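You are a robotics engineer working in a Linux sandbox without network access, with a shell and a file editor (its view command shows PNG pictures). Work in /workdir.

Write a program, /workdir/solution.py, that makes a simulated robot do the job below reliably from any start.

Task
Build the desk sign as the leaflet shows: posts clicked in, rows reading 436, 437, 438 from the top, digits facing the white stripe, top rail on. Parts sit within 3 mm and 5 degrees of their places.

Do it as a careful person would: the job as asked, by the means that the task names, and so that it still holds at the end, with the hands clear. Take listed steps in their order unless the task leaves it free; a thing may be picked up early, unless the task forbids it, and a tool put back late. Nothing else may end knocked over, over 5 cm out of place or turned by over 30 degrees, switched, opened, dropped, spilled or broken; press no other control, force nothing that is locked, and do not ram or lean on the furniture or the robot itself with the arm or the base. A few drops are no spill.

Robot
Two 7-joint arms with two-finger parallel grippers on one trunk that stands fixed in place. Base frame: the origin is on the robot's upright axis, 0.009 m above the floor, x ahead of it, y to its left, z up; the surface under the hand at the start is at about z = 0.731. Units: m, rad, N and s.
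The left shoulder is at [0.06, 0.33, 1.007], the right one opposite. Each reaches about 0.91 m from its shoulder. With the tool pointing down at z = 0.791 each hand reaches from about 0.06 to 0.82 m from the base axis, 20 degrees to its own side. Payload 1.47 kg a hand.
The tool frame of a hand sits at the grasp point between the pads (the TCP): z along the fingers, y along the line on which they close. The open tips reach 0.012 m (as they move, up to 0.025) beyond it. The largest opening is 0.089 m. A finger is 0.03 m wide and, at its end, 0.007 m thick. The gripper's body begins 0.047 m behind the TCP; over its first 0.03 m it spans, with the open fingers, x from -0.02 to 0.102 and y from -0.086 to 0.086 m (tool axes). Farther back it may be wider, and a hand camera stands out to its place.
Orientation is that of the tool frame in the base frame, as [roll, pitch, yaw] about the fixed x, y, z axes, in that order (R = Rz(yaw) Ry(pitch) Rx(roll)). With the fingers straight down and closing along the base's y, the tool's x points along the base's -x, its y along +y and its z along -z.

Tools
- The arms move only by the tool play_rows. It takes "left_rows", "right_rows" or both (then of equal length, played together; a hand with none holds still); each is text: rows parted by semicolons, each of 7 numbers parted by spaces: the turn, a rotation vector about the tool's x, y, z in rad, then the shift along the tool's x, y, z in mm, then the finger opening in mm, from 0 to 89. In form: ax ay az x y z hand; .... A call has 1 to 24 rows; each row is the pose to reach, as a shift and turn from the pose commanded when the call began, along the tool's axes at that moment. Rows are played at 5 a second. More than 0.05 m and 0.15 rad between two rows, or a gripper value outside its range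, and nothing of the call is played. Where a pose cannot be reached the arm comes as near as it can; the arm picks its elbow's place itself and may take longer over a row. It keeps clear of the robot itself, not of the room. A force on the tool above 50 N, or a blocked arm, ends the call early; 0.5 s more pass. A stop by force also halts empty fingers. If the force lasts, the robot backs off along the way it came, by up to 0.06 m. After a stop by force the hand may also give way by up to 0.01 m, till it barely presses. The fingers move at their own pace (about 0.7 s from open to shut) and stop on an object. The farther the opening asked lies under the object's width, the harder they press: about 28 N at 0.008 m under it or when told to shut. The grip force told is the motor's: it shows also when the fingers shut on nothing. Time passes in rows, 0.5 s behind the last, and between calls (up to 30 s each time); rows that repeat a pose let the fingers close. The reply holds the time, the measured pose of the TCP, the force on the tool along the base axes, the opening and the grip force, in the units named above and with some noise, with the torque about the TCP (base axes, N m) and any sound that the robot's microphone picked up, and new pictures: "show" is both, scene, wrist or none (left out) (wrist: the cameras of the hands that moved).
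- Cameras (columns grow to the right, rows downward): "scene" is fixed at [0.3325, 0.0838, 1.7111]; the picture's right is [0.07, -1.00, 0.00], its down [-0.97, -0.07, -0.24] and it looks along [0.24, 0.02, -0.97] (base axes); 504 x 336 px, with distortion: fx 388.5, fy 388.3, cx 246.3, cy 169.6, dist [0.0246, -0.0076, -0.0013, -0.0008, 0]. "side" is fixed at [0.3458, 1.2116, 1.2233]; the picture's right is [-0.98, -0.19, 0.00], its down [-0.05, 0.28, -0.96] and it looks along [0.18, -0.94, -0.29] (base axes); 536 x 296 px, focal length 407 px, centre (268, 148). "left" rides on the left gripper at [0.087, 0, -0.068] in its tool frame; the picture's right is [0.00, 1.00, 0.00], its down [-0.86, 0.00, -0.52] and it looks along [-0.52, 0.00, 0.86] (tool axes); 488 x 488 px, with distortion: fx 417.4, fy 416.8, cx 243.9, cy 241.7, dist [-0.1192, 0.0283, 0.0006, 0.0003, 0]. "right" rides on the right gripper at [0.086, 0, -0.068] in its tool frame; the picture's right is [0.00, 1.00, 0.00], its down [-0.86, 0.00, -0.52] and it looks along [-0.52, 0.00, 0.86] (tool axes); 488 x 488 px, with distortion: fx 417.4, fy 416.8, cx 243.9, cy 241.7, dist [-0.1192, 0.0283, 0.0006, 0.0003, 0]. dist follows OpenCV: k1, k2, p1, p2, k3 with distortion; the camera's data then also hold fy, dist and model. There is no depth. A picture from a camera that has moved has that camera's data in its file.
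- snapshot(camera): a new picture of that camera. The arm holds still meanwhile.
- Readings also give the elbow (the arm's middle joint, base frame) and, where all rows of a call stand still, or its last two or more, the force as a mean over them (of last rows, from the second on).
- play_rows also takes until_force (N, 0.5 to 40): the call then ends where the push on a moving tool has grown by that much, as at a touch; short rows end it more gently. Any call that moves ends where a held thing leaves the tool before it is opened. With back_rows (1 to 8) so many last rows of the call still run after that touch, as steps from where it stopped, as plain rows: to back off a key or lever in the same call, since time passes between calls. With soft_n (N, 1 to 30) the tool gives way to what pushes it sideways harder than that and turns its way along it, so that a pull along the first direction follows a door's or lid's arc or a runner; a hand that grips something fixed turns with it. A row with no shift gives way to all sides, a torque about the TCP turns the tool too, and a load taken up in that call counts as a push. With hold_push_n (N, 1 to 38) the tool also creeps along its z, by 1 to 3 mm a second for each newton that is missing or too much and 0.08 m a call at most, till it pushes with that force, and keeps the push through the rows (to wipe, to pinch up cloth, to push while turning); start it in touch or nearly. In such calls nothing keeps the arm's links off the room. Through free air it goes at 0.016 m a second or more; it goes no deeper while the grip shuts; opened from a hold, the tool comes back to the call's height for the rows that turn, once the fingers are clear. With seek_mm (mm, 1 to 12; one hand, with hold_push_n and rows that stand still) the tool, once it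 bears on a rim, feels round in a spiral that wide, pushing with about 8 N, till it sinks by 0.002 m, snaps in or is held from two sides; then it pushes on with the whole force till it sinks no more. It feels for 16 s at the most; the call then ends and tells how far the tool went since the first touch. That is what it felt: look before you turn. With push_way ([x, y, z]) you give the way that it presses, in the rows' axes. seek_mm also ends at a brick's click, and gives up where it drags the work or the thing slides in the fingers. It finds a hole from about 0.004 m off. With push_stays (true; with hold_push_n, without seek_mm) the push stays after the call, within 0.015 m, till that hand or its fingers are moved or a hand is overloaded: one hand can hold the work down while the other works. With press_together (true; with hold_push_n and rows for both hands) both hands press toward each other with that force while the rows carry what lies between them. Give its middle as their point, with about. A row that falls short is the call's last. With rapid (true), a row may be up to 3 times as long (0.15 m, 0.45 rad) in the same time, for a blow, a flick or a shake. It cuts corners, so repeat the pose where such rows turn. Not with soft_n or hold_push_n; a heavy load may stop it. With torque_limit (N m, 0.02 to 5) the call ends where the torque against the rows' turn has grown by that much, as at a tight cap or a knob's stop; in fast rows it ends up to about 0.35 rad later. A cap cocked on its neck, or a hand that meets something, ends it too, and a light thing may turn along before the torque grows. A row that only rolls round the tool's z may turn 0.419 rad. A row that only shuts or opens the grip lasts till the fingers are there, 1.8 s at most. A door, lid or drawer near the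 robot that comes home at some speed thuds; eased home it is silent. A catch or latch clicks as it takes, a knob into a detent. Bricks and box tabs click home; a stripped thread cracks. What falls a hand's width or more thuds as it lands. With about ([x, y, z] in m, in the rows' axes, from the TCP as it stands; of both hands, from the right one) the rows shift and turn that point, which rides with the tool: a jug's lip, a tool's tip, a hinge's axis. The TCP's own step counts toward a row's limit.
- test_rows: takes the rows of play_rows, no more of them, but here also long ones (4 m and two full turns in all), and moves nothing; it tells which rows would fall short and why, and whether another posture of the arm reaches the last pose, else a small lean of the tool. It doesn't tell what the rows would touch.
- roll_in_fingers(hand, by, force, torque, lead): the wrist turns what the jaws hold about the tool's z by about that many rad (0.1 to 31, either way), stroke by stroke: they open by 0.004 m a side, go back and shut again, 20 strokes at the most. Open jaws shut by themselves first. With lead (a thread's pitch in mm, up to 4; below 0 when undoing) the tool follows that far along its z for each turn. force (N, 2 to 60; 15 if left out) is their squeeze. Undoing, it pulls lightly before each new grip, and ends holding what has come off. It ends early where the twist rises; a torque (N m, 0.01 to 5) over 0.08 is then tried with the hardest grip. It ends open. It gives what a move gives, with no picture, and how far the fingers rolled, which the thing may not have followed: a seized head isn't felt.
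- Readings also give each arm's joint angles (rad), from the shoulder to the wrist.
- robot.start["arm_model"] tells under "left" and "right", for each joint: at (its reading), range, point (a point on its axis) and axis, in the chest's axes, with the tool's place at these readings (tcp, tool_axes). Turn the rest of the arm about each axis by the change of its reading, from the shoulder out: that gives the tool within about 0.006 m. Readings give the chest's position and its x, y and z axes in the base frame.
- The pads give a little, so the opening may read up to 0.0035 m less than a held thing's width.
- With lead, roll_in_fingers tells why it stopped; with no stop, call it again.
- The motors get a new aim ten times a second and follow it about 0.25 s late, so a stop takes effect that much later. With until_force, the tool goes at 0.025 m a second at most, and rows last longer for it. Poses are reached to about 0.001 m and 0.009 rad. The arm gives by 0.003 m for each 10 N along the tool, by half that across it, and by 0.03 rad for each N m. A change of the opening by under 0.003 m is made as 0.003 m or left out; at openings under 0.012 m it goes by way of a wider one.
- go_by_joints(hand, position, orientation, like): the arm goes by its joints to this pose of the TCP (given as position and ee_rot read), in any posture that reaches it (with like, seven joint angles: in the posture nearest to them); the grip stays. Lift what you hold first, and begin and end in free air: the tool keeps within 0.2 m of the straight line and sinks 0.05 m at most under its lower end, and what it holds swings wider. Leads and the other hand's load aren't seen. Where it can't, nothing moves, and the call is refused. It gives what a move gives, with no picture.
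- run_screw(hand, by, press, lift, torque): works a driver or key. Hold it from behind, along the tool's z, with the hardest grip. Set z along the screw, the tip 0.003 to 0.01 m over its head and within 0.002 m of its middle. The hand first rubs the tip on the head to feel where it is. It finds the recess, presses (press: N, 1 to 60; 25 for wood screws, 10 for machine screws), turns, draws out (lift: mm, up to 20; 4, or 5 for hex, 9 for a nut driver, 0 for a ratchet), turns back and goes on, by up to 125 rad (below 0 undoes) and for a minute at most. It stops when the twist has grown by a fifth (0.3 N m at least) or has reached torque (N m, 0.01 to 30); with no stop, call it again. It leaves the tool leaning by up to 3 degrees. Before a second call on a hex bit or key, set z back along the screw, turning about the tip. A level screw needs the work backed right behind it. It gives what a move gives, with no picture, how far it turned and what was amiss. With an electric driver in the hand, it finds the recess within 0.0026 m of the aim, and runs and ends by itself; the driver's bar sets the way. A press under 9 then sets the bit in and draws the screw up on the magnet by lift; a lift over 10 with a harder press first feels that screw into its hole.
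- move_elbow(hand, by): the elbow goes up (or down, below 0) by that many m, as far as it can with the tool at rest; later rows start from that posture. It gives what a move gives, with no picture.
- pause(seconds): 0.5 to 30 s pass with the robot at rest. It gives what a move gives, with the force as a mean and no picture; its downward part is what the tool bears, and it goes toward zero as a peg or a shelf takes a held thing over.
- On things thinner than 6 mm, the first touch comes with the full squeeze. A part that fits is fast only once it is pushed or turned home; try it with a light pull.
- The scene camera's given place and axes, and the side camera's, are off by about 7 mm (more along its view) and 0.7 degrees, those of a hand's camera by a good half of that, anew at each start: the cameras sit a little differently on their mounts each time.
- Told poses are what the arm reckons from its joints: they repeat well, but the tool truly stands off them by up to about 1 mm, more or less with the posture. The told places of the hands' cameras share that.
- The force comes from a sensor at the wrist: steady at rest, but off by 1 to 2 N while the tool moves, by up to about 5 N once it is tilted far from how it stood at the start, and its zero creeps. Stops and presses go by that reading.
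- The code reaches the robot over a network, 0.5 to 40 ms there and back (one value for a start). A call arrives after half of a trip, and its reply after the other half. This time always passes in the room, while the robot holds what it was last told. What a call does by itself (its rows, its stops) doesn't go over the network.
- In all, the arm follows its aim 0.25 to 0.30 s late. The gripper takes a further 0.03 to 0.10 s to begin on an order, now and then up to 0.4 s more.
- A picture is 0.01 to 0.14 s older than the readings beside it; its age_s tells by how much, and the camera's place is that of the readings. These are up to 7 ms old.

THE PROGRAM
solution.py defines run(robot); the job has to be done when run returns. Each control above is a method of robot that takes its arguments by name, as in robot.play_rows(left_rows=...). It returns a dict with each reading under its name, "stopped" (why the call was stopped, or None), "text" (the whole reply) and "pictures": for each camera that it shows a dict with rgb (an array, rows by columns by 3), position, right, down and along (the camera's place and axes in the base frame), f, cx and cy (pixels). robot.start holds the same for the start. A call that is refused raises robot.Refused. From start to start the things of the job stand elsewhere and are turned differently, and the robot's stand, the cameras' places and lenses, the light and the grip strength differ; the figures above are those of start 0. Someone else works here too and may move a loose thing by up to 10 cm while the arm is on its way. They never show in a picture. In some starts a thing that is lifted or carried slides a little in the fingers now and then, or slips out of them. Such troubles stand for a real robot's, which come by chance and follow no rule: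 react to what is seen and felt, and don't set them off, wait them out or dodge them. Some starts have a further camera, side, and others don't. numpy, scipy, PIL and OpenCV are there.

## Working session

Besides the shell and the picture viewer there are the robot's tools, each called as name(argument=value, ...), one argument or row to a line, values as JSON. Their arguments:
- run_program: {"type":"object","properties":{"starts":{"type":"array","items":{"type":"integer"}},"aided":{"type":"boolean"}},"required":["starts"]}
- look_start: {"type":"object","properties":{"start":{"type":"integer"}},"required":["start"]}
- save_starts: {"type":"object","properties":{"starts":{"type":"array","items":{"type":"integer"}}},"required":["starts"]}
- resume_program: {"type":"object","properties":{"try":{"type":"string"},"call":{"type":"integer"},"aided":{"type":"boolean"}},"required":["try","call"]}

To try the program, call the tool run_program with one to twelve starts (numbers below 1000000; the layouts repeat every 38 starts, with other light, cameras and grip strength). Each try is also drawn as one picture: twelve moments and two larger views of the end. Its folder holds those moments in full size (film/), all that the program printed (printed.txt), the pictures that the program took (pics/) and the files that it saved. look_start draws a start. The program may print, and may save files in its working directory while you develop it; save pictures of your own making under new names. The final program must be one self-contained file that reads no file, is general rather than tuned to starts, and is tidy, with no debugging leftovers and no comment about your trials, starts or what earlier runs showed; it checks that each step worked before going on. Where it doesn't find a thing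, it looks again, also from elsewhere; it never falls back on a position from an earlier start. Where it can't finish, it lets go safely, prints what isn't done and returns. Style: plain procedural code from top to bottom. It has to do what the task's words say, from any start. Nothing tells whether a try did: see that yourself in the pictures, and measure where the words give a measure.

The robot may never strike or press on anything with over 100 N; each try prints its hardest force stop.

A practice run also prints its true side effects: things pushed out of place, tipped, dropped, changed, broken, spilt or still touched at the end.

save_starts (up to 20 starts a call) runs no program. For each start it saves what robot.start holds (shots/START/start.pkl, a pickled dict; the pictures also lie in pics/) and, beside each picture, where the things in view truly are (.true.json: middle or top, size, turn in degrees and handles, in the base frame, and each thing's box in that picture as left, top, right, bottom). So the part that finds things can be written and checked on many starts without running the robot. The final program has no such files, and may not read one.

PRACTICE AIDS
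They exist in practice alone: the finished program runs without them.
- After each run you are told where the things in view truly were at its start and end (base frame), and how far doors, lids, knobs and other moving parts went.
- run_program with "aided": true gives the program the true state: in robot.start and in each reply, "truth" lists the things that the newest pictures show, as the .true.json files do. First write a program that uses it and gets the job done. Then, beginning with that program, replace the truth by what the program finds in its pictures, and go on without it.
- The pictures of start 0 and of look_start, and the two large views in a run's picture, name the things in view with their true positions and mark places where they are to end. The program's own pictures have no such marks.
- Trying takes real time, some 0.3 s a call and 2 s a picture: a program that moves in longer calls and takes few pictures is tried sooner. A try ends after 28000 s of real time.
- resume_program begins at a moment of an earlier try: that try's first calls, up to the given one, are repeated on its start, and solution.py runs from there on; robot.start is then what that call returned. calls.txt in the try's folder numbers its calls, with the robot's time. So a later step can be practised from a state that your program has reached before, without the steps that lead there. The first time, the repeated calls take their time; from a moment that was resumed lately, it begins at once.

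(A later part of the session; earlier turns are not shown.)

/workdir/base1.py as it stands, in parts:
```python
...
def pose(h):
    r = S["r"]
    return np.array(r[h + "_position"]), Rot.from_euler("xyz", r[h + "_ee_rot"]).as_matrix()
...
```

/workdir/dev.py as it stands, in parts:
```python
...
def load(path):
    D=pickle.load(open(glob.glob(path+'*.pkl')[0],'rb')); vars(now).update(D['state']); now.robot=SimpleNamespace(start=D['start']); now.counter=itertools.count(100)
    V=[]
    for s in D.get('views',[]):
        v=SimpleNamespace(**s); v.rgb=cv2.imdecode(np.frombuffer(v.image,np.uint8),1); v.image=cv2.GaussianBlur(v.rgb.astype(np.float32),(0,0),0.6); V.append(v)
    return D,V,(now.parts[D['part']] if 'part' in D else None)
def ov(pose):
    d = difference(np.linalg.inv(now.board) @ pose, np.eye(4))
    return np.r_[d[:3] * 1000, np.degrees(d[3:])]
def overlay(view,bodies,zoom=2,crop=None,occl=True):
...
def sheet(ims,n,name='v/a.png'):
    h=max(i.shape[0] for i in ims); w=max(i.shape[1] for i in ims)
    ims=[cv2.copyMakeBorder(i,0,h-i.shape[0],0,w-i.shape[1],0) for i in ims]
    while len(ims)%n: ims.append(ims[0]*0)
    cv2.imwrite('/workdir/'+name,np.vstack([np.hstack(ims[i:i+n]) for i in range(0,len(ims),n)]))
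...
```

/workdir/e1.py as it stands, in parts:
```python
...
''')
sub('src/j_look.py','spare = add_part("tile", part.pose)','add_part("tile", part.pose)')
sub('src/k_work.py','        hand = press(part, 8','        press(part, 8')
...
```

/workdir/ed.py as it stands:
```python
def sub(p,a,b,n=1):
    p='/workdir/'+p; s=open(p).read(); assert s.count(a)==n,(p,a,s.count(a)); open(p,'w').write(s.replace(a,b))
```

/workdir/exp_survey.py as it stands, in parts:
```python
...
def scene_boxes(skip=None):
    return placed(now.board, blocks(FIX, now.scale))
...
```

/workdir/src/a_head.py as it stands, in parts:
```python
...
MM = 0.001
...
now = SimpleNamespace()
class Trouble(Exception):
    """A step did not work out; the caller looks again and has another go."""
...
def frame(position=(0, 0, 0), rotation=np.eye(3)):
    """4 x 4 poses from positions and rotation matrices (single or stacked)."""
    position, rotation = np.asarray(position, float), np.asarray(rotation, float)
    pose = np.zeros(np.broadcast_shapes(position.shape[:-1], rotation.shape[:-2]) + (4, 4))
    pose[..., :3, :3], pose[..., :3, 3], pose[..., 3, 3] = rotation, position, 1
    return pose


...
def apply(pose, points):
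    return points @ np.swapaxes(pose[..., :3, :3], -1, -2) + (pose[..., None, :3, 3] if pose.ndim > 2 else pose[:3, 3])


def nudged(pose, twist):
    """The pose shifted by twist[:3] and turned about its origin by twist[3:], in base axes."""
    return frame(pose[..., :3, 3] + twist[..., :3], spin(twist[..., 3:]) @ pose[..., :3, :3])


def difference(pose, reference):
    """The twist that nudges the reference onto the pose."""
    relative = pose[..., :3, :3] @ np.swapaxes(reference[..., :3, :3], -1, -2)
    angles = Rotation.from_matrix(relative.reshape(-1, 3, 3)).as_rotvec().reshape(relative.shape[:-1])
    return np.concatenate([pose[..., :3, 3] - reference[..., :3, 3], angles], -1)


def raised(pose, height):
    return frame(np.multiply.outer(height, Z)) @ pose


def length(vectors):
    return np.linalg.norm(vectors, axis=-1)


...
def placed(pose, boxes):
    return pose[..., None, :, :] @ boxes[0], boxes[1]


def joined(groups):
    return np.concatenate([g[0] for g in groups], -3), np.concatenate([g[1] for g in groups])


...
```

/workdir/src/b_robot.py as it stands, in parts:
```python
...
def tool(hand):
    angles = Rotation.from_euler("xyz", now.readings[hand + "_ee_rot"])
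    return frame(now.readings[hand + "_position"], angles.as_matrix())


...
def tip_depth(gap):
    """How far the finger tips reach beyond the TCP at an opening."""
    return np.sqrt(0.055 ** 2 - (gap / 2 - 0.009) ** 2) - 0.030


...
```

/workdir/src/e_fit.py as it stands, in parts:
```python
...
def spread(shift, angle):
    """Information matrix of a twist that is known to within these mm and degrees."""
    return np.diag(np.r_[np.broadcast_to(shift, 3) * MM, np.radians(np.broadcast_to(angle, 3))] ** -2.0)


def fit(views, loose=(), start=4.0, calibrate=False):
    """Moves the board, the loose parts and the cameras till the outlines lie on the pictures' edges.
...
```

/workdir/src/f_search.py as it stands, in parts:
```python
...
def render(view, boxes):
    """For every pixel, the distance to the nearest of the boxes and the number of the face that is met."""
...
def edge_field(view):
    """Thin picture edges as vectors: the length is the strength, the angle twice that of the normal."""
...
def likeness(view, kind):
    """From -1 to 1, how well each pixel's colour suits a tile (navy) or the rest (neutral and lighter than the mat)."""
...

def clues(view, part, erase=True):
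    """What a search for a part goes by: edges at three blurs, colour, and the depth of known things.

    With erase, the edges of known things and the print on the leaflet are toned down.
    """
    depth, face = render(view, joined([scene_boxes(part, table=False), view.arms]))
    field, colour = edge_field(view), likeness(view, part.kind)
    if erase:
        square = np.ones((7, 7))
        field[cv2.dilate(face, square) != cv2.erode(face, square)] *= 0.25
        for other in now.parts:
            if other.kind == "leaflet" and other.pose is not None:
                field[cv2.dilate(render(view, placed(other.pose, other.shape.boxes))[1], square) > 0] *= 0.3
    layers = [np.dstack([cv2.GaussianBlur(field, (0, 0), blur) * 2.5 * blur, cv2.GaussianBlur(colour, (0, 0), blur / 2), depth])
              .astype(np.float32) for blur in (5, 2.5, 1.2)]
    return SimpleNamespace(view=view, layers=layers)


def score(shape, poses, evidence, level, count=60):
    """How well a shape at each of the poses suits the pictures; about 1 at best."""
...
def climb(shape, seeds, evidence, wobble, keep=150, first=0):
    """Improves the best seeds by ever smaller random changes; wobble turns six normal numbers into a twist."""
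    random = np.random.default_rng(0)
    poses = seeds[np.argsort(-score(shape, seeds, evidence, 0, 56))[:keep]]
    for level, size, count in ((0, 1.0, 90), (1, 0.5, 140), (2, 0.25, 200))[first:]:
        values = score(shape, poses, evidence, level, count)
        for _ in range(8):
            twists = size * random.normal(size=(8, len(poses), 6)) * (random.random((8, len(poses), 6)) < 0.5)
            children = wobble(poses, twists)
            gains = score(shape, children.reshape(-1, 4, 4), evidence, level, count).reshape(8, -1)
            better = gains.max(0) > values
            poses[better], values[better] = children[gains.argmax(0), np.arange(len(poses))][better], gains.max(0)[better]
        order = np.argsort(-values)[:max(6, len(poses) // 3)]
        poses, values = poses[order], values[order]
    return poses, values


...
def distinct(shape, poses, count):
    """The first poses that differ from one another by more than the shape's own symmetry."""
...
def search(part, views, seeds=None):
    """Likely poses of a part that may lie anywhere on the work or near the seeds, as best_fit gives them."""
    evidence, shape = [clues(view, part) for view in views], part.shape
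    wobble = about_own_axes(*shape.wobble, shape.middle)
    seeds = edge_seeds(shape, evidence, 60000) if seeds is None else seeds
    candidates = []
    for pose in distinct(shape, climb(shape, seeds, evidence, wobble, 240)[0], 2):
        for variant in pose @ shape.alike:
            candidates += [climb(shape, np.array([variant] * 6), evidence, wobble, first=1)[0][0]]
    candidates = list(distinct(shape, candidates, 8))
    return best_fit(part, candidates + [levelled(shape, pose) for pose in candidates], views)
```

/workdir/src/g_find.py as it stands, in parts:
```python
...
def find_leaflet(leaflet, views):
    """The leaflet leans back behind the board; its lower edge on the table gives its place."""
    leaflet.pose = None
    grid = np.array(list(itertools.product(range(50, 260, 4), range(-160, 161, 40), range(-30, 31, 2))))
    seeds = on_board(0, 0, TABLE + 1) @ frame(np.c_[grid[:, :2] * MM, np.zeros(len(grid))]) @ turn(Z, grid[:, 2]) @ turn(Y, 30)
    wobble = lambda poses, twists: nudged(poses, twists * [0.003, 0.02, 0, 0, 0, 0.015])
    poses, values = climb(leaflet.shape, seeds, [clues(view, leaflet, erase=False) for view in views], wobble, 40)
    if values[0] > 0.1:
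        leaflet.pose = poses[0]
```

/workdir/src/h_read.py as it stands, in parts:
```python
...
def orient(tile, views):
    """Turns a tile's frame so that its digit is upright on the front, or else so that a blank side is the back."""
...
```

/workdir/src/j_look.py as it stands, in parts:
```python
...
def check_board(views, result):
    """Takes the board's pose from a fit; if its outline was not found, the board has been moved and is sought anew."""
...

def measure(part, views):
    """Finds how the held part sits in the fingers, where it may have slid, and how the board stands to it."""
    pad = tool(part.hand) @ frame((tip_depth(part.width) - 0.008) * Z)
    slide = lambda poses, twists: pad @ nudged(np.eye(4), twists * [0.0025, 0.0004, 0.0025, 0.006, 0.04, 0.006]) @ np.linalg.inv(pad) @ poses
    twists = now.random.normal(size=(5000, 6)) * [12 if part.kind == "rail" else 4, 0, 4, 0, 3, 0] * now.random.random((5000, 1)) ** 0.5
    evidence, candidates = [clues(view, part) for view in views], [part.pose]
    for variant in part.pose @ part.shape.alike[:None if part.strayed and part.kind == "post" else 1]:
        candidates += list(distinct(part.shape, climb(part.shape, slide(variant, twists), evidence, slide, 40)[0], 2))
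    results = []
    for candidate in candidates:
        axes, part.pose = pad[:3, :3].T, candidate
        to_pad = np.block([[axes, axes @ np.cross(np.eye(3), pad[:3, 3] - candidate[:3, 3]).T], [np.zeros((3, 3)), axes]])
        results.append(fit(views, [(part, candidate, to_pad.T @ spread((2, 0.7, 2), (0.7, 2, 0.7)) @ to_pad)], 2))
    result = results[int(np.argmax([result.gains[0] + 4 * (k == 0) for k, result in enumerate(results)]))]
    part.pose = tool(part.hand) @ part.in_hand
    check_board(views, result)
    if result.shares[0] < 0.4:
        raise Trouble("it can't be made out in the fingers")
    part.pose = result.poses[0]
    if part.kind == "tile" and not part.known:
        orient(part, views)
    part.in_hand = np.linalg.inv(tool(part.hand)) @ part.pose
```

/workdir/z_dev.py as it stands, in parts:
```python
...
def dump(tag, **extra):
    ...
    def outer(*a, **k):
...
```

```bash
cd /workdir && sed -n '/==== post 4/,/==== the 4 of 438/p' runs/016_start17/log.txt | grep -v "  step" | cut -c1-215 | head -36; echo ....; sed -n '/==== post 4/,/==== the 4 of 438/p' runs/016_start17/log.txt | grep -v "  step" | cut -c1-215 | tail -14; echo; sed -n '/==== post 3/,/==== post 4/p' runs/016_start8/log.txt | grep -v "  step" | grep -v "reply..'stopped in" | cut -c1-215 | head -34
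```

```text
 307.9 c148  >install ==== post 4
 307.9 c148    <rank_grasps [(1.2, 'right', array([  0.,   0., 108.]), [0.0, -0.0, -1.0], [0.0, 1.0, -0.0])] cpu 0.4
 311.9 c150    >close_in right look [89.1] [  16.6 -217.2   -7.3   -0.3    0.1   -0.2] est-true [ 0.2 -0.5 -1.2] tilt 0
 316.7 c152     <slide_to True left [-0.1 -0.1 -0.5  6.6  2.8 -0.4] F [ 0.1  0.2 -0.1] cpu 0.0
 317.9 c153    <close_in width 15.3 of 15.4 cpu 0.0
 325.6 c158    <measure d016 moved [-1.2  0.9 -0.5 -0.2 -1.  -0.1] at [  0.2 -73.8  42.   -0.9   0.    0.4] fits [(103, 0.72, 0.92), (24, 0.45, 0.92), (7, 0.39, 0.92)] est-true [ 0.9  0.6 11.4] tilt 1 cpu 0.7
 328.3 c161    <measure d017 moved [ 0.1 -0.3  0.5  0.1 -0.  -0.1] at [  0.4 -72.2  17.   -0.1  -0.2   0. ] fits [(93, 0.77, 0.91), (-7, 0.32, 0.9), (-8, 0.32, 0.9)] est-true [ 0.9 -0.5 11.4] tilt 0 cpu 0.7
 330.9 c162     reply ['stopped in row 6 (right hand): the force on the tool changed by as much as was asked; the commanded pose now l'] [-0.5  0.2  0.2] [0.1 0.2 0.3]
 330.9 c162    <slide_to False left [  0.   -0.3 -14.7  -1.    1.    0. ] F [0.1 0.2 0.3] cpu 0.0
 331.8 c165    <measure d018 moved [-0.5  0.3  0.8 -0.1 -0.2 -0.1] at [  0.4 -72.1  17.5  -0.5  -0.3   0.2] fits [(91, 0.76, 0.91), (2, 0.36, 0.9), (6, 0.38, 0.9)] est-true [ 0.7 -0.  10.8] tilt 0 cpu 0.7
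 334.2 c166     reply ['stopped in row 6 (right hand): the force on the tool changed by as much as was asked; the commanded pose now l'] [-0.5  0.1  0.2] [0.3 0.  0.4]
 334.2 c166    <slide_to False left [ -0.4  -0.  -14.2  -4.8  -4.2   1. ] F [0.3 0.  0.4] cpu 0.0
 335.2 c169    <measure d019 moved [-0.5  0.2  0.5 -0.1 -0.2 -0.1] at [ -0.2 -72.   17.4  -0.4  -0.2   0.2] fits [(95, 0.78, 0.91), (-8, 0.32, 0.9), (-17, 0.3, 0.9)] est-true [ 0.4 -0.1  9.8] tilt 0 cpu 0.7
 337.9 c170     reply ['stopped in row 7 (right hand): the force on the tool changed by as much as was asked; the commanded pose now l'] [-0.6  0.2  0.1] [0.4 0.1 0.1]
 337.9 c170    <slide_to False left [  0.2   0.  -13.5  -0.    1.    0. ] F [0.4 0.1 0.1] cpu 0.0
 338.9 c173    <measure d020 moved [ 0.5 -0.1  0.4  0.   0.1 -0.1] at [ -0.  -72.4  18.5  -0.2  -0.1   0.3] fits [(89, 0.74, 0.9), (-3, 0.34, 0.89), (4, 0.37, 0.89)] est-true [0.5 0.4 9.9] tilt 0 cpu 0.7
 341.4 c174     reply ['stopped in row 6 (right hand): the force on the tool changed by as much as was asked; the commanded pose now l'] [-0.7  0.1  0.2] [0.2 0.  0.5]
 341.4 c174    <slide_to False left [  0.1   0.2 -13.1   0.    0.    0. ] F [0.2 0.  0.5] cpu 0.0
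 342.3 c177    <measure d021 moved [-0.1 -0.3  0.1  0.2 -0.1 -0.1] at [  0.1 -72.1  18.5  -0.3   0.    0.4] fits [(91, 0.75, 0.9), (4, 0.36, 0.89), (-18, 0.29, 0.9)] est-true [ 0.8 -0.2  9.9] tilt 0 cpu 0.8
 345.3 c178     reply ['stopped in row 8 (right hand): the force on the tool changed by as much as was asked; the commanded pose now l'] [-0.6  0.1  0.4] [0.8 0.  0.5]
 345.3 c178    <slide_to False left [ -0.3  -0.6 -12.7  -0.    1.    0. ] F [0.8 0.  0.5] cpu 0.0
 346.2 c181    <measure d022 moved [-0.4  0.8  0.6 -0.4 -0.1 -0.1] at [ -0.4 -72.   18.2  -0.4  -0.5   0.6] fits [(89, 0.74, 0.9), (-20, 0.28, 0.9), (-24, 0.27, 0.9)] est-true [ 0.8 -0.   8.6] tilt 1 cpu 0.8
 349.2 c182     reply ['stopped in row 8 (right hand): the force on the tool changed by as much as was asked; the commanded pose now l'] [-0.8  0.1  0.2] [ 0.4 -0.1  0.3]
 349.2 c182    <slide_to False left [ -0.4  -0.1 -12.4   1.2  -4.   -0.1] F [ 0.4 -0.1  0.3] cpu 0.0
 350.4 c185    <measure d023 moved [ 0.5 -0.2  0.5  0.2  0.2  0.1] at [  0.1 -72.4  18.   -0.2  -0.1   0.4] fits [(96, 0.75, 0.9), (-10, 0.31, 0.9), (-10, 0.32, 0.9)] est-true [0.8 0.3 8.4] tilt 0 cpu 0.8
 353.3 c186     reply ['stopped in row 8 (right hand): the force on the tool changed by as much as was asked; the commanded pose now l'] [-0.6 -0.1  0.2] [ 0.3 -0.2  0.5]
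 353.3 c186    <slide_to False left [ -0.4   0.5 -11.7   0.    0.    0. ] F [ 0.3 -0.2  0.5] cpu 0.0
 354.4 c189    <measure d024 moved [-0.8 -0.4  0.   0.1 -0.4 -0.2] at [ -0.2 -71.9  18.9  -0.5  -0.1   0.6] fits [(89, 0.74, 0.9), (-3, 0.34, 0.89), (-8, 0.32, 0.89)] est-true [0.4 0.2 8.2] tilt 0 cpu 0.7
 357.4 c190     reply ['stopped in row 8 (right hand): the force on the tool changed by as much as was asked; the commanded pose now l'] [-0.5  0.1  0.3] [ 0.2 -0.1  0.4]
 357.4 c190    <slide_to False left [ -0.3  -0.2 -12.1   0.    0.    0. ] F [ 0.2 -0.1  0.4] cpu 0.0
 358.5 c193    <measure d025 moved [ 0.5  0.7  0.9 -0.4  0.9  0.6] at [ -0.2 -72.4  17.    0.4  -0.4  -0. ] fits [(83, 0.7, 0.9), (-9, 0.32, 0.9), (77, 0.69, 0.91)] est-true [ 0.1 -1.1  7.4] tilt 0 cpu 0.8
 361.5 c194     reply ['stopped in row 8 (right hand): the force on the tool changed by as much as was asked; the commanded pose now l'] [-0.6  0.1  0.3] [0.2 0.  0.1]
 361.5 c194    <slide_to False left [  0.1   0.2 -11.1   0.    0.    0. ] F [0.2 0.  0.1] cpu 0.0
 362.6 c195    !bring it does not go in
 373.1 c200    <measure d026 moved [-0.1 -1.  -1.7  0.3 -0.7  0.7] at [ -0.9 -72.5  43.7  -0.6   0.4  -0.7] fits [(84, 0.73, 0.86), (0, 0.35, 0.86), (-2, 0.34, 0.86)] est-true [ 0.2 -0.3  9.1] tilt 1 cpu 0.8
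 375.9 c203    <measure d027 moved [-0.2 -0.1 -0.3  0.  -0.2  0.2] at [  0.1 -72.4  17.5  -0.4   0.2  -0.4] fits [(73, 0.78, 0.85), (7, 0.38, 0.84), (6, 0.38, 0.84)] est-true [-0.1 -0.2  8.8] tilt 0 cpu 0.8
....
 466.4 c288    <measure d048 moved [-0.  -0.5 -0.4  0.3 -0.2  0.4] at [ -1.3 -72.5  35.4  -0.5   0.6  -0.4] fits [(86, 0.66, 0.9), (-13, 0.3, 0.89), (-4, 0.33, 0.89)] est-true [ 0.  -1.4 11.8] tilt 1 cpu 0.8
 468.8 c289    reply ['stopped in row 5 (right hand): the force on the tool changed by as much as was asked; the commanded pose now l'] [-0.4 -0.5  0.2] [0.5 0.1 0. ]
 469.9 c292    <measure d049 moved [ 1.8 -0.5 11.2  0.2  1.4  0.8] at [ -0.3 -70.   24.2   1.    0.2  -1.1] fits [(91, 0.68, 0.9), (-5, 0.33, 0.89), (154, 0.89, 0.9)] est-true [ 0.3 -0.3  0.5] tilt 1 cpu 0.8
 471.9 c295    <measure d050 moved [ 0.1  0.1 -0.   0.   0.1 -0.6] at [ -0.4 -72.3  16.8   0.1  -0.1   0.8] fits [(136, 0.86, 0.91), (30, 0.47, 0.9)] est-true [0.  0.3 0.1] tilt 0 cpu 0.7
 475.2 c296    <slide_to True left [-0.6 -0.4 -3.9  0.1 -2.   1.9] F [-1.3 -0.6  3.9] cpu 0.0
 479.5 c300   <seen_in_place d051 True [  0.2 -72.    0.4  -0.1   0.    1.2] [89.7] est-true [ 0.7 -0.2 -1.2] tilt 0 cpu 0.5
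 479.5 c300    >press 
 491.4 c304      reply ['stopped in row 12 (right hand): the force on the tool changed by as much as was asked; the commanded pose now '] [-0.2 -0.2  0.2] [ 0.3 -0.2  0.3]
 491.4 c304     <slide_to False left [-0.6 -0.  -4.1 -2.7 -0.7 -1.1] F [ 0.3 -0.2  0.3] cpu 0.0
 497.3 c312     reply ['heard: snap'] [-0.4 -0.2  0.3] [-1.8 -0.3 25.1]
 499.4 c313    <press clicked True cpu 0.4
 499.4 c315    <seen_in_place d052 True [  0.2 -72.2  -2.8   0.3   0.5   1.2] [78.6] est-true [ 1.1  0.3 -3.4] tilt 0 cpu 0.4
 499.4 c315  <install est-true [ 0.4  0.6 -0.6] tilt 0 cpu 34.1
 499.4 c315  >install ==== the 4 of 438

 273.9 c114  >install ==== post 3
 273.9 c114    <rank_grasps [(1.5, 'right', array([  0.,  -4., 103.]), [0.0, 0.26, -0.97], [0.0, -0.97, -0.26])] cpu 0.3
 287.1 c118    >close_in right look [78.] [  18.3 -160.5   -7.6   -0.3   -0.2   -0.3] est-true [ 0.2  2.3 -1.1] tilt 0
 292.6 c120     <slide_to True left [ 0.5 -0.7 -0.6 -0.1  1.8  3.4] F [-0.1  0.2 -0.2] cpu 0.0
 293.6 c121    <close_in width 15.6 of 15.7 cpu 0.0
 301.8 c127    <measure d012 moved [0.7 0.2 0.2 0.1 0.3 0.5] at [  0.3 -25.   41.4   0.1  -0.1  -0.8] fits [(69, 0.62, 0.89), (41, 0.5, 0.89), (6, 0.38, 0.88)] est-true [-0.6  1.9 12. ] tilt 0 cpu 0.6
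 305.5 c131    <measure d013 moved [ 0.1  0.  -0.1 -0.1 -0.5  0.1] at [  0.6 -25.1  36.3   0.4   0.   -0.2] fits [(79, 0.66, 0.89), (27, 0.45, 0.9), (-4, 0.34, 0.87)] est-true [-0.1  1.7 12. ] tilt 0 cpu 0.7
 309.1 c135    <measure d014 moved [ 0.5  0.1  0.6 -0.  -0.2  0. ] at [ -0.1 -26.1  35.7   0.    0.    0.3] fits [(93, 0.71, 0.88), (22, 0.43, 0.89), (-2, 0.35, 0.87)] est-true [ 0.1  1.3 11.3] tilt 1 cpu 0.7
 312.7 c139    <measure d015 moved [-0.   0.   0.8  0.1 -0.2  0.4] at [ -0.1 -25.1  34.2   0.2   0.1  -0.6] fits [(87, 0.69, 0.89), (40, 0.48, 0.89), (16, 0.41, 0.89)] est-true [ 0.3  1.2 10.8] tilt 1 cpu 0.7
 316.4 c143    <measure d016 moved [-0.  -0.1  0.   0.  -0.2  0. ] at [ -0.1 -24.6  34.1   0.3   0.1  -0.1] fits [(89, 0.69, 0.89), (25, 0.45, 0.89), (4, 0.36, 0.87)] est-true [ 0.3  0.6 10.7] tilt 1 cpu 0.7
 320.1 c147    <measure d017 moved [ 0.7  0.1 -0.2  0.1  0.2  0.3] at [ -0.4 -25.3  33.5  -0.3   0.   -0.5] fits [(87, 0.69, 0.89), (23, 0.42, 0.89), (55, 0.56, 0.89)] est-true [-0.1  1.3 10.1] tilt 2 cpu 0.7
 323.6 c151    <measure d018 moved [ 0.1 -0.1  0.5 -0.   0.   0. ] at [ -0.1 -24.6  33.2   0.1   0.1   0.1] fits [(88, 0.68, 0.89), (18, 0.41, 0.88), (8, 0.38, 0.89)] est-true [0.2 0.6 9.9] tilt 1 cpu 0.7
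 327.2 c155    <measure d019 moved [-0.1  0.2  0.   0.  -0.1  0.1] at [ -0.3 -24.7  33.1   0.2   0.1   0. ] fits [(84, 0.67, 0.89), (8, 0.38, 0.89), (15, 0.4, 0.89)] est-true [0.1 0.5 9.8] tilt 1 cpu 0.7
 329.4 c158    <measure d020 moved [ 0.1 -0.2 -0.   0.1  0.5  0.1] at [  0.2 -24.1  18.   -0.7  -0.3  -0.1] fits [(89, 0.7, 0.88), (4, 0.36, 0.88), (28, 0.45, 0.88)] est-true [-0.7  1.   9.7] tilt 1 cpu 0.7
 332.4 c159    <slide_to False left [ -0.6   0.6 -12.9   1.   -0.1   0. ] F [-0.2  0.   0. ] cpu 0.0
 333.3 c162    <measure d021 moved [-0.5  0.1  0.4  0.  -0.4  0.1] at [  0.2 -24.5  18.2  -0.4  -0.2  -0.1] fits [(96, 0.72, 0.87), (39, 0.5, 0.88), (42, 0.51, 0.88)] est-true [-0.7  0.2  9.8] tilt 1 cpu 0.7
 336.4 c163    <slide_to False left [ -0.4  -0.5 -12.8   0.    0.    0. ] F [-0.2 -0.1  0.3] cpu 0.0
 337.4 c164    !bring it does not go in
 347.9 c169    <measure d022 moved [ 0.1 -0.3  0.4  0.2 -0.  -0.2] at [  0.5 -24.6  41.1   0.   -0.4  -0. ] fits [(93, 0.7, 0.9), (17, 0.43, 0.89), (41, 0.48, 0.88)] est-true [-0.6  0.6  8.8] tilt 0 cpu 0.7
 350.5 c172    <measure d023 moved [0.5 0.1 1.  0.  0.3 0.1] at [  0.  -24.7  16.   -0.3   0.1  -0.2] fits [(117, 0.78, 0.87), (31, 0.46, 0.87), (16, 0.4, 0.87)] est-true [-0.4  0.9  7.7] tilt 0 cpu 0.7
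 353.6 c173    <slide_to False left [  0.1   0.  -11.1   0.    0.    0. ] F [-0.3  0.2  0.1] cpu 0.0
 354.7 c176    <measure d024 moved [ 2.  -0.6  7.1  0.3 -1.3  0.7] at [  0.2 -24.3  11.2   1.1   0.   -1. ] fits [(121, 0.79, 0.87), (133, 0.85, 0.87)] est-true [-0.4 -1.   0.8] tilt 0 cpu 0.6
 356.4 c179    <measure d025 moved [ 0.2 -0.2  0.7  0.2  1.   0.3] at [ -0.7 -24.3  17.3  -1.    0.3  -0.2] fits [(162, 0.92, 0.88), (-1, 0.35, 0.86), (31, 0.46, 0.85)] est-true [0.3 0.  0. ] tilt 1 cpu 0.7
 358.0 c182    <measure d026 moved [-0.2  0.4 -0.1 -0.1 -0.1  0.2] at [  0.2 -24.6  17.1   0.1  -0.   -0.4] fits [(161, 0.91, 0.88), (24, 0.44, 0.88), (23, 0.42, 0.87)] est-true [-0.3  0.6 -0.3] tilt 0 cpu 0.7
 361.3 c183    <slide_to True left [-0.2 -0.1 -3.5 -0.9  1.2  0.3] F [-0.6 -0.1  2.7] cpu 0.0
 365.5 c187   <seen_in_place d027 True [  0.5 -24.6   1.1  -0.1  -0.1  -0. ] [90.2] est-true [-0.   0.8 -0.2] tilt 0 cpu 0.4
 365.5 c187    >press 
 372.1 c190     <slide_to False left [-0.4 -0.2 -4.6  0.1  5.8 -3.2] F [-0.4  0.1  0.5] cpu 0.0
 378.9 c199     reply ['heard: snap'] [ 0.  -0.2 -0.4] [-1.2 -0.4 25.7]
 380.9 c200    <press clicked True cpu 0.2
 380.9 c202    <seen_in_place d028 True [  0.3 -24.4  -0.1   0.   -0.    0.5] [85.8] est-true [-0.2  0.9 -0.4] tilt 0 cpu 0.4
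 380.9 c202  <install est-true [-0.4  0.8 -0.3] tilt 0 cpu 14.6
 380.9 c202  >install ==== post 4
```

```bash
cd /workdir && cat > t12.py <<'EOF'
exec(open('dev.py').read())
ims=[]
for f,dz in (('runs/016_start17/d017',-0.0114),('runs/016_start8/d013',-0.012)):
    D,V,part=load(f)
    pad = tool(part.hand) @ frame((tip_depth(part.width) - 0.008) * Z)
    slide = lambda poses, twists: pad @ nudged(np.eye(4), twists * [0.0025, 0.0004, 0.0025, 0.006, 0.04, 0.006]) @ np.linalg.inv(pad) @ poses
    twists = now.random.normal(size=(5000, 6)) * [4, 0, 4, 0, 3, 0] * now.random.random((5000, 1)) ** 0.5
    ev=[clues(v,part) for v in V]; exp=part.pose
    P,val=climb(part.shape, slide(part.pose, twists), ev, slide, 40)
    part.pose=raised(exp,dz); r=fit(V,[(part,part.pose,spread(2,2))],2); true=r.poses[0]; print('true',ov(true),r.gains,r.shares)
    for name,p in (('true',true),('exp',exp),('c0',P[0]),('c3',P[3])):
        print(name,ov(p),[[round(float(score(part.shape,p[None],[e],l,140)[0]),2) for e in ev] for l in range(3)])
    for v,e in zip(V,ev):
        ims.append(overlay(v,[(part.shape,true),(part.shape,P[0])],1))
        L=e.layers[2]; ims.append(np.dstack([length(L[...,:2]).clip(0,1)*255,length(L[...,:2]).clip(0,1)*255,(L[...,2]+1)*127]).astype(np.uint8)[::-1,::-1])
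sheet(ims,4)
EOF
python t12.py
```

```text
true [  0.41 -71.9    5.73   0.17  -0.13  -0.23] [115.59] [0.89]
true [  0.41 -71.9    5.73   0.17  -0.13  -0.23] [[0.0, 0.0], [-0.01, -0.03], [-0.03, -0.06]]
exp [  0.74 -72.3   17.49  -0.1   -0.27  -0.11] [[0.02, -0.04], [-0.0, -0.08], [-0.03, -0.11]]
c0 [  3.6  -89.66  28.19   7.12  -2.24  -0.5 ] [[0.03, 0.06], [0.04, 0.02], [0.05, -0.03]]
c3 [  1.4  -86.99  24.81   9.13  -0.13   0.5 ] [[0.03, 0.06], [0.03, -0.01], [0.04, -0.04]]
true [  0.81 -26.33  24.44  -0.82  -0.03  -0.49] [142.96] [0.85]
true [  0.81 -26.33  24.44  -0.82  -0.03  -0.49] [[-0.03, 0.03], [-0.02, -0.02], [-0.05, -0.06]]
exp [  0.72 -24.67  36.3   -0.06  -0.1   -0.14] [[-0.05, 0.0], [-0.07, -0.06], [-0.1, -0.09]]
c0 [ -0.76 -41.76  49.81   4.57   0.86   0.  ] [[0.05, 0.0], [0.07, -0.04], [0.06, -0.09]]
c3 [ -1.9  -29.82  26.7   12.1    1.04   1.09] [[0.06, -0.01], [0.07, -0.08], [0.06, -0.11]]
```

View /workdir/v/a.png

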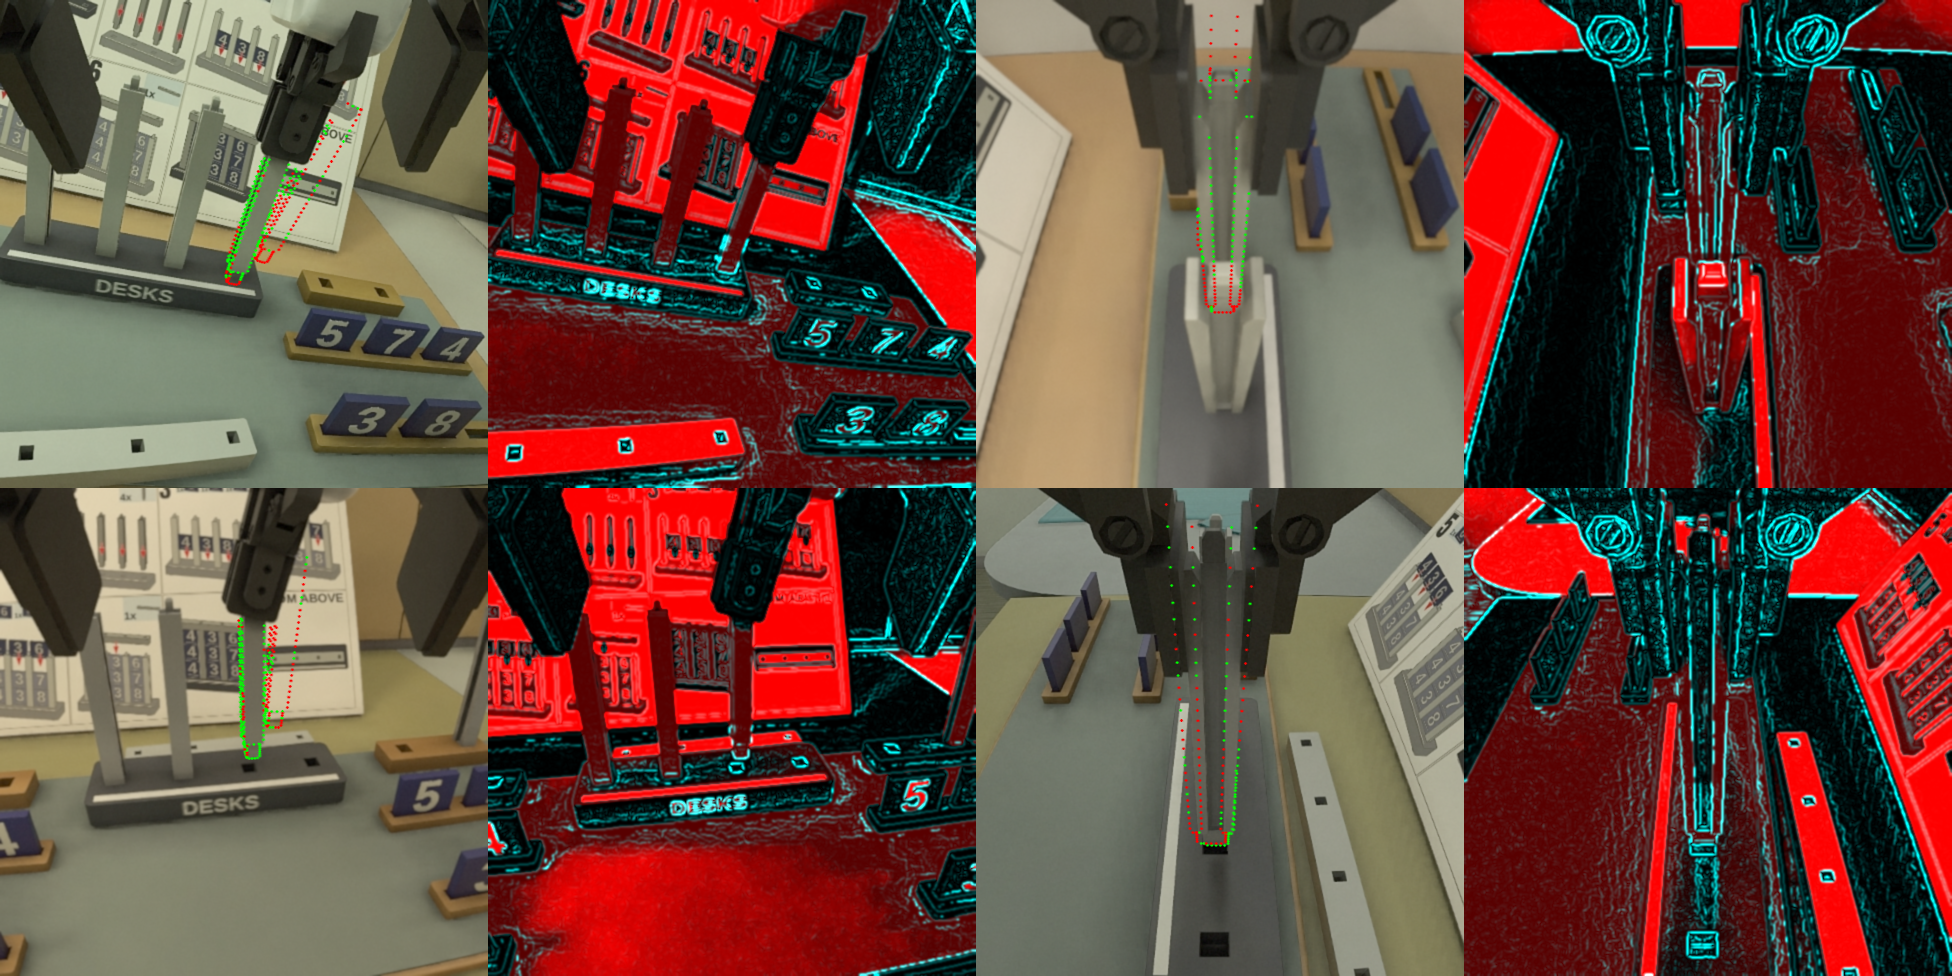

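```bash
cd /workdir && cat > bench_measure.py <<'EOF'
exec(open('dev.py').read())
import os
WORD=dict(zip("2345678", "two three four five six seven eight".split()))
def true_centre(D,part):
    word=part.kind if part.kind!='tile' else WORD[part.digit]+' tile'
    c=apply(part.pose,part.shape.middle); T=[np.array(t['centre']) for t in D['truth'].values() if word in t['name']]
    return min(T,key=lambda t:length(t-c)) if T else None
if not os.path.exists('refs.pkl'):
    refs={}
    for f in sorted(glob.glob('runs/016_*/d*_measure.pkl')):
        D,V,part=load(f[:-4]); c=true_centre(D,part)
        if c is None: continue
        off=c-apply(part.pose,part.shape.middle)
        if length(off)>0.004: part.pose=frame(off)@part.pose
        r=fit(V,[(part,part.pose,spread(2,2))],3)
        if length(apply(r.poses[0],part.shape.middle)-c)<0.002 and r.shares[0]>0.7: refs[f]=(part.kind,r.poses[0])
    pickle.dump(refs,open('refs.pkl','wb'))
refs=pickle.load(open('refs.pkl','rb'))
kind=sys.argv[1]; N=int(sys.argv[2]); rng=np.random.default_rng(int(sys.argv[3]) if len(sys.argv)>3 else 0)
files=[f for f in refs if refs[f][0]==kind and not ('start17' in f and 18<int(f.split('/d')[1][:3])<48)]
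ok=0; t0=time.process_time()
for n in range(N):
    f=files[rng.integers(len(files))]; D,V,part=load(f[:-4]); ref=refs[f][1]
    pad=tool(part.hand)@frame((tip_depth(part.width)-0.008)*Z)
    tw=np.r_[rng.uniform(-1,1)*(0.017 if kind=='rail' else 0.007),0,rng.uniform(-0.3,1)*(0.018 if kind=='post' else 0.012),0,np.radians(rng.uniform(-12,12))*(rng.random()<0.7),0]
    part.pose=pad@np.linalg.inv(nudged(np.eye(4),tw))@np.linalg.inv(pad)@ref; part.in_hand=np.linalg.inv(tool(part.hand))@part.pose
    try: measure(part,V); e=difference(part.pose,ref)
    except Trouble as t: e=np.ones(6)
    good=length(e[:3])<0.0012 and length(e[3:])<0.03; ok+=good
    if not good: print(f,'slide',tw[[0,2]]*1000,np.degrees(tw[4]).round(),'err',e[:3]*1000,np.degrees(e[3:]))
print(kind,len(files),'files',ok,'of',N,'cpu each %.1f'%((time.process_time()-t0)/N))
EOF
python bench_measure.py post 20 | tail -1; python bench_measure.py tile 20 | tail -1; python bench_measure.py rail 20 | tail -1
```

```text
post 63 files 4 of 20 cpu each 1.1
tile 108 files 8 of 20 cpu each 1.2
rail 12 files 2 of 20 cpu each 1.4
```

```bash
cd /workdir && cat > e3.py <<'EOF'
from ed import sub
sub('src/f_search.py','''def clues(view, part, erase=True):
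    """What a search for a part goes by: edges at three blurs, colour, and the depth of known things.

    With erase, the edges of known things and the print on the leaflet are toned down.
    """
    depth, face = render(view, joined([scene_boxes(part, table=False), view.arms]))
    field, colour = edge_field(view), likeness(view, part.kind)
    if erase:
        square = np.ones((7, 7))
        field[cv2.dilate(face, square) != cv2.erode(face, square)] *= 0.25
        for other in now.parts:
            if other.kind == "leaflet" and other.pose is not None:
                field[cv2.dilate(render(view, placed(other.pose, other.shape.boxes))[1], square) > 0] *= 0.3
''','''def clues(view, part, anywhere=False):
    """What a search for a part goes by: edges at three blurs, colour, and the depth of known things.

    For a part that may lie anywhere, the edges of known things and the print on the leaflet are toned down.
    The colour of a grey part counts only then, as its upright sides are in the shade.
    """
    depth, face = render(view, joined([scene_boxes(part, table=False), view.arms]))
    field, colour = edge_field(view), likeness(view, part.kind) * (anywhere or part.kind in ("tile", "leaflet"))
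    if anywhere:
        square = np.ones((7, 7))
        field[cv2.dilate(face, square) != cv2.erode(face, square)] *= 0.25
        for other in now.parts:
            if other.kind == "leaflet" and other.pose is not None:
                field[cv2.dilate(render(view, placed(other.pose, other.shape.boxes))[1], square) > 0] *= 0.3
''')
sub('src/f_search.py','[clues(view, part) for view in views], part.shape','[clues(view, part, True) for view in views], part.shape')
sub('src/g_find.py','clues(view, leaflet, erase=False)','clues(view, leaflet)')
sub('src/f_search.py','score(shape, seeds, evidence, 0, 56)','score(shape, seeds, evidence, first, 56)')
sub('src/j_look.py','''    twists = now.random.normal(size=(5000, 6)) * [12 if part.kind == "rail" else 4, 0, 4, 0, 3, 0] * now.random.random((5000, 1)) ** 0.5
''','''    twists = now.random.normal(size=(12000, 6)) * [6 if part.kind == "rail" else 3, 0, 5, 0, 4, 0] * now.random.random((12000, 1)) ** 0.3
''')
sub('src/j_look.py','evidence, slide, 40)[0], 2))','evidence, slide, 60, 1)[0], 3))')
EOF
python e3.py; for k in post tile rail; do python bench_measure.py $k 30 ; done
```

```text
runs/016_start17/d012_measure.pkl slide [2.06 9.  ] -0.0 err [-0.22  0.28  1.45] [ 1.99  0.16 -0.62]
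runs/016_start8/d004_measure.pkl slide [-4.9   5.14] 7.0 err [0.07 0.02 1.55] [ 0.04  0.08 -0.29]
runs/016_start17/d049_measure.pkl slide [-0.28  0.04] 0.0 err [-0.16  0.12 -1.38] [ 0.06  0.05 -0.18]
runs/016_start8/d021_measure.pkl slide [ 0.76 13.55] 1.0 err [-0.1   0.09  3.23] [ 0.19  0.   -0.32]
post 63 files 26 of 30 cpu each 1.2
runs/016_start8/d033_measure.pkl slide [-3.27  4.81] -0.0 err [-0.04 -0.09  5.72] [ 0.46  0.11 -0.08]
runs/016_start12/d049_measure.pkl slide [ 4.78 -2.56] -4.0 err [-0.24  0.03 -3.53] [ 0.38 -0.14 -0.42]
tile 108 files 28 of 30 cpu each 1.3
runs/016_start17/d083_measure.pkl slide [-15.23   2.71] -7.0 err [-0.14  0.44 -2.73] [0.43 0.54 0.08]
runs/016_start17/d083_measure.pkl slide [15.46  4.2 ] -2.0 err [-0.21  0.38 -2.52] [0.22 0.84 0.04]
runs/016_start17/d083_measure.pkl slide [1.   8.66] -0.0 err [-0.23  0.37 -2.42] [0.14 1.07 0.04]
runs/016_start12/d052_measure.pkl slide [15.85  5.17] -6.0 err [-0.73  3.88  0.01] [-0.06  0.1  -0.2 ]
rail 12 files 26 of 30 cpu each 1.4
```

```bash
cd /workdir && cat > e4.py <<'EOF'
s=open('src/j_look.py').read()
a=s.index('def measure(')
s=s[:a]+'''def fit_in_hand(part, pose, pad, views):
    """Fits a held part from a pose; it may shift along the pads and turn on them, and little else."""
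    axes, part.pose = pad[:3, :3].T, pose
    to_pad = np.block([[axes, axes @ np.cross(np.eye(3), pad[:3, 3] - pose[:3, 3]).T], [np.zeros((3, 3)), axes]])
    return fit(views, [(part, pose, to_pad.T @ spread((2, 0.7, 2), (0.7, 2, 0.7)) @ to_pad)], 2)


def measure(part, views):
    """Finds how the held part sits in the fingers, where it may have slid, and how the board stands to it."""
    pad, expected = tool(part.hand) @ frame((tip_depth(part.width) - 0.008) * Z), part.pose
    slide = lambda poses, twists: pad @ nudged(np.eye(4), twists * [0.0025, 0.0004, 0.0025, 0.006, 0.04, 0.006]) @ np.linalg.inv(pad) @ poses
    twists = now.random.normal(size=(12000, 6)) * [6 if part.kind == "rail" else 3, 0, 5, 0, 4, 0] * now.random.random((12000, 1)) ** 0.3
    evidence, results = [clues(view, part) for view in views], [fit_in_hand(part, expected, pad, views)]
    for variant in expected @ part.shape.alike[:None if part.strayed and part.kind == "post" else 1]:
        likely = distinct(part.shape, climb(part.shape, slide(variant, twists), evidence, slide, 60, 1)[0], 3)
        results += [fit_in_hand(part, pose, pad, views) for pose in likely]
    best = max(results, key=lambda result: result.gains[0]).poses[0]
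    lengthwise = frame(np.outer((-5, -2.5, 2.5, 5), MM * (Y if part.kind == "rail" else Z)))
    results += [fit_in_hand(part, pose, pad, views) for pose in best @ lengthwise]
    result = max(results, key=lambda result: result.gains[0] + 2 * (result is results[0]))
    part.pose = expected
    check_board(views, result)
    if result.shares[0] < 0.4:
        raise Trouble("it can't be made out in the fingers")
    part.pose = result.poses[0]
    if part.kind == "tile" and not part.known:
        orient(part, views)
    part.in_hand = np.linalg.inv(tool(part.hand)) @ part.pose


'''
open('src/j_look.py','w').write(s)
EOF
python e4.py; (python bench_measure.py post 40 > v/b1.txt; python bench_measure.py rail 30 >> v/b1.txt) & python bench_measure.py tile 60; wait; cat v/b1.txt
```

```text
runs/016_start17/d057_measure.pkl slide [6.67 8.5 ] -5.0 err [ 0.5  -0.25 -0.26] [ 1.54 -0.19  1.24]
tile 108 files 59 of 60 cpu each 1.8
runs/016_start17/d049_measure.pkl slide [-0.28  0.04] 0.0 err [-0.06  0.1  -1.32] [ 0.05  0.03 -0.12]
post 63 files 39 of 40 cpu each 1.4
rail 12 files 30 of 30 cpu each 2.2
```

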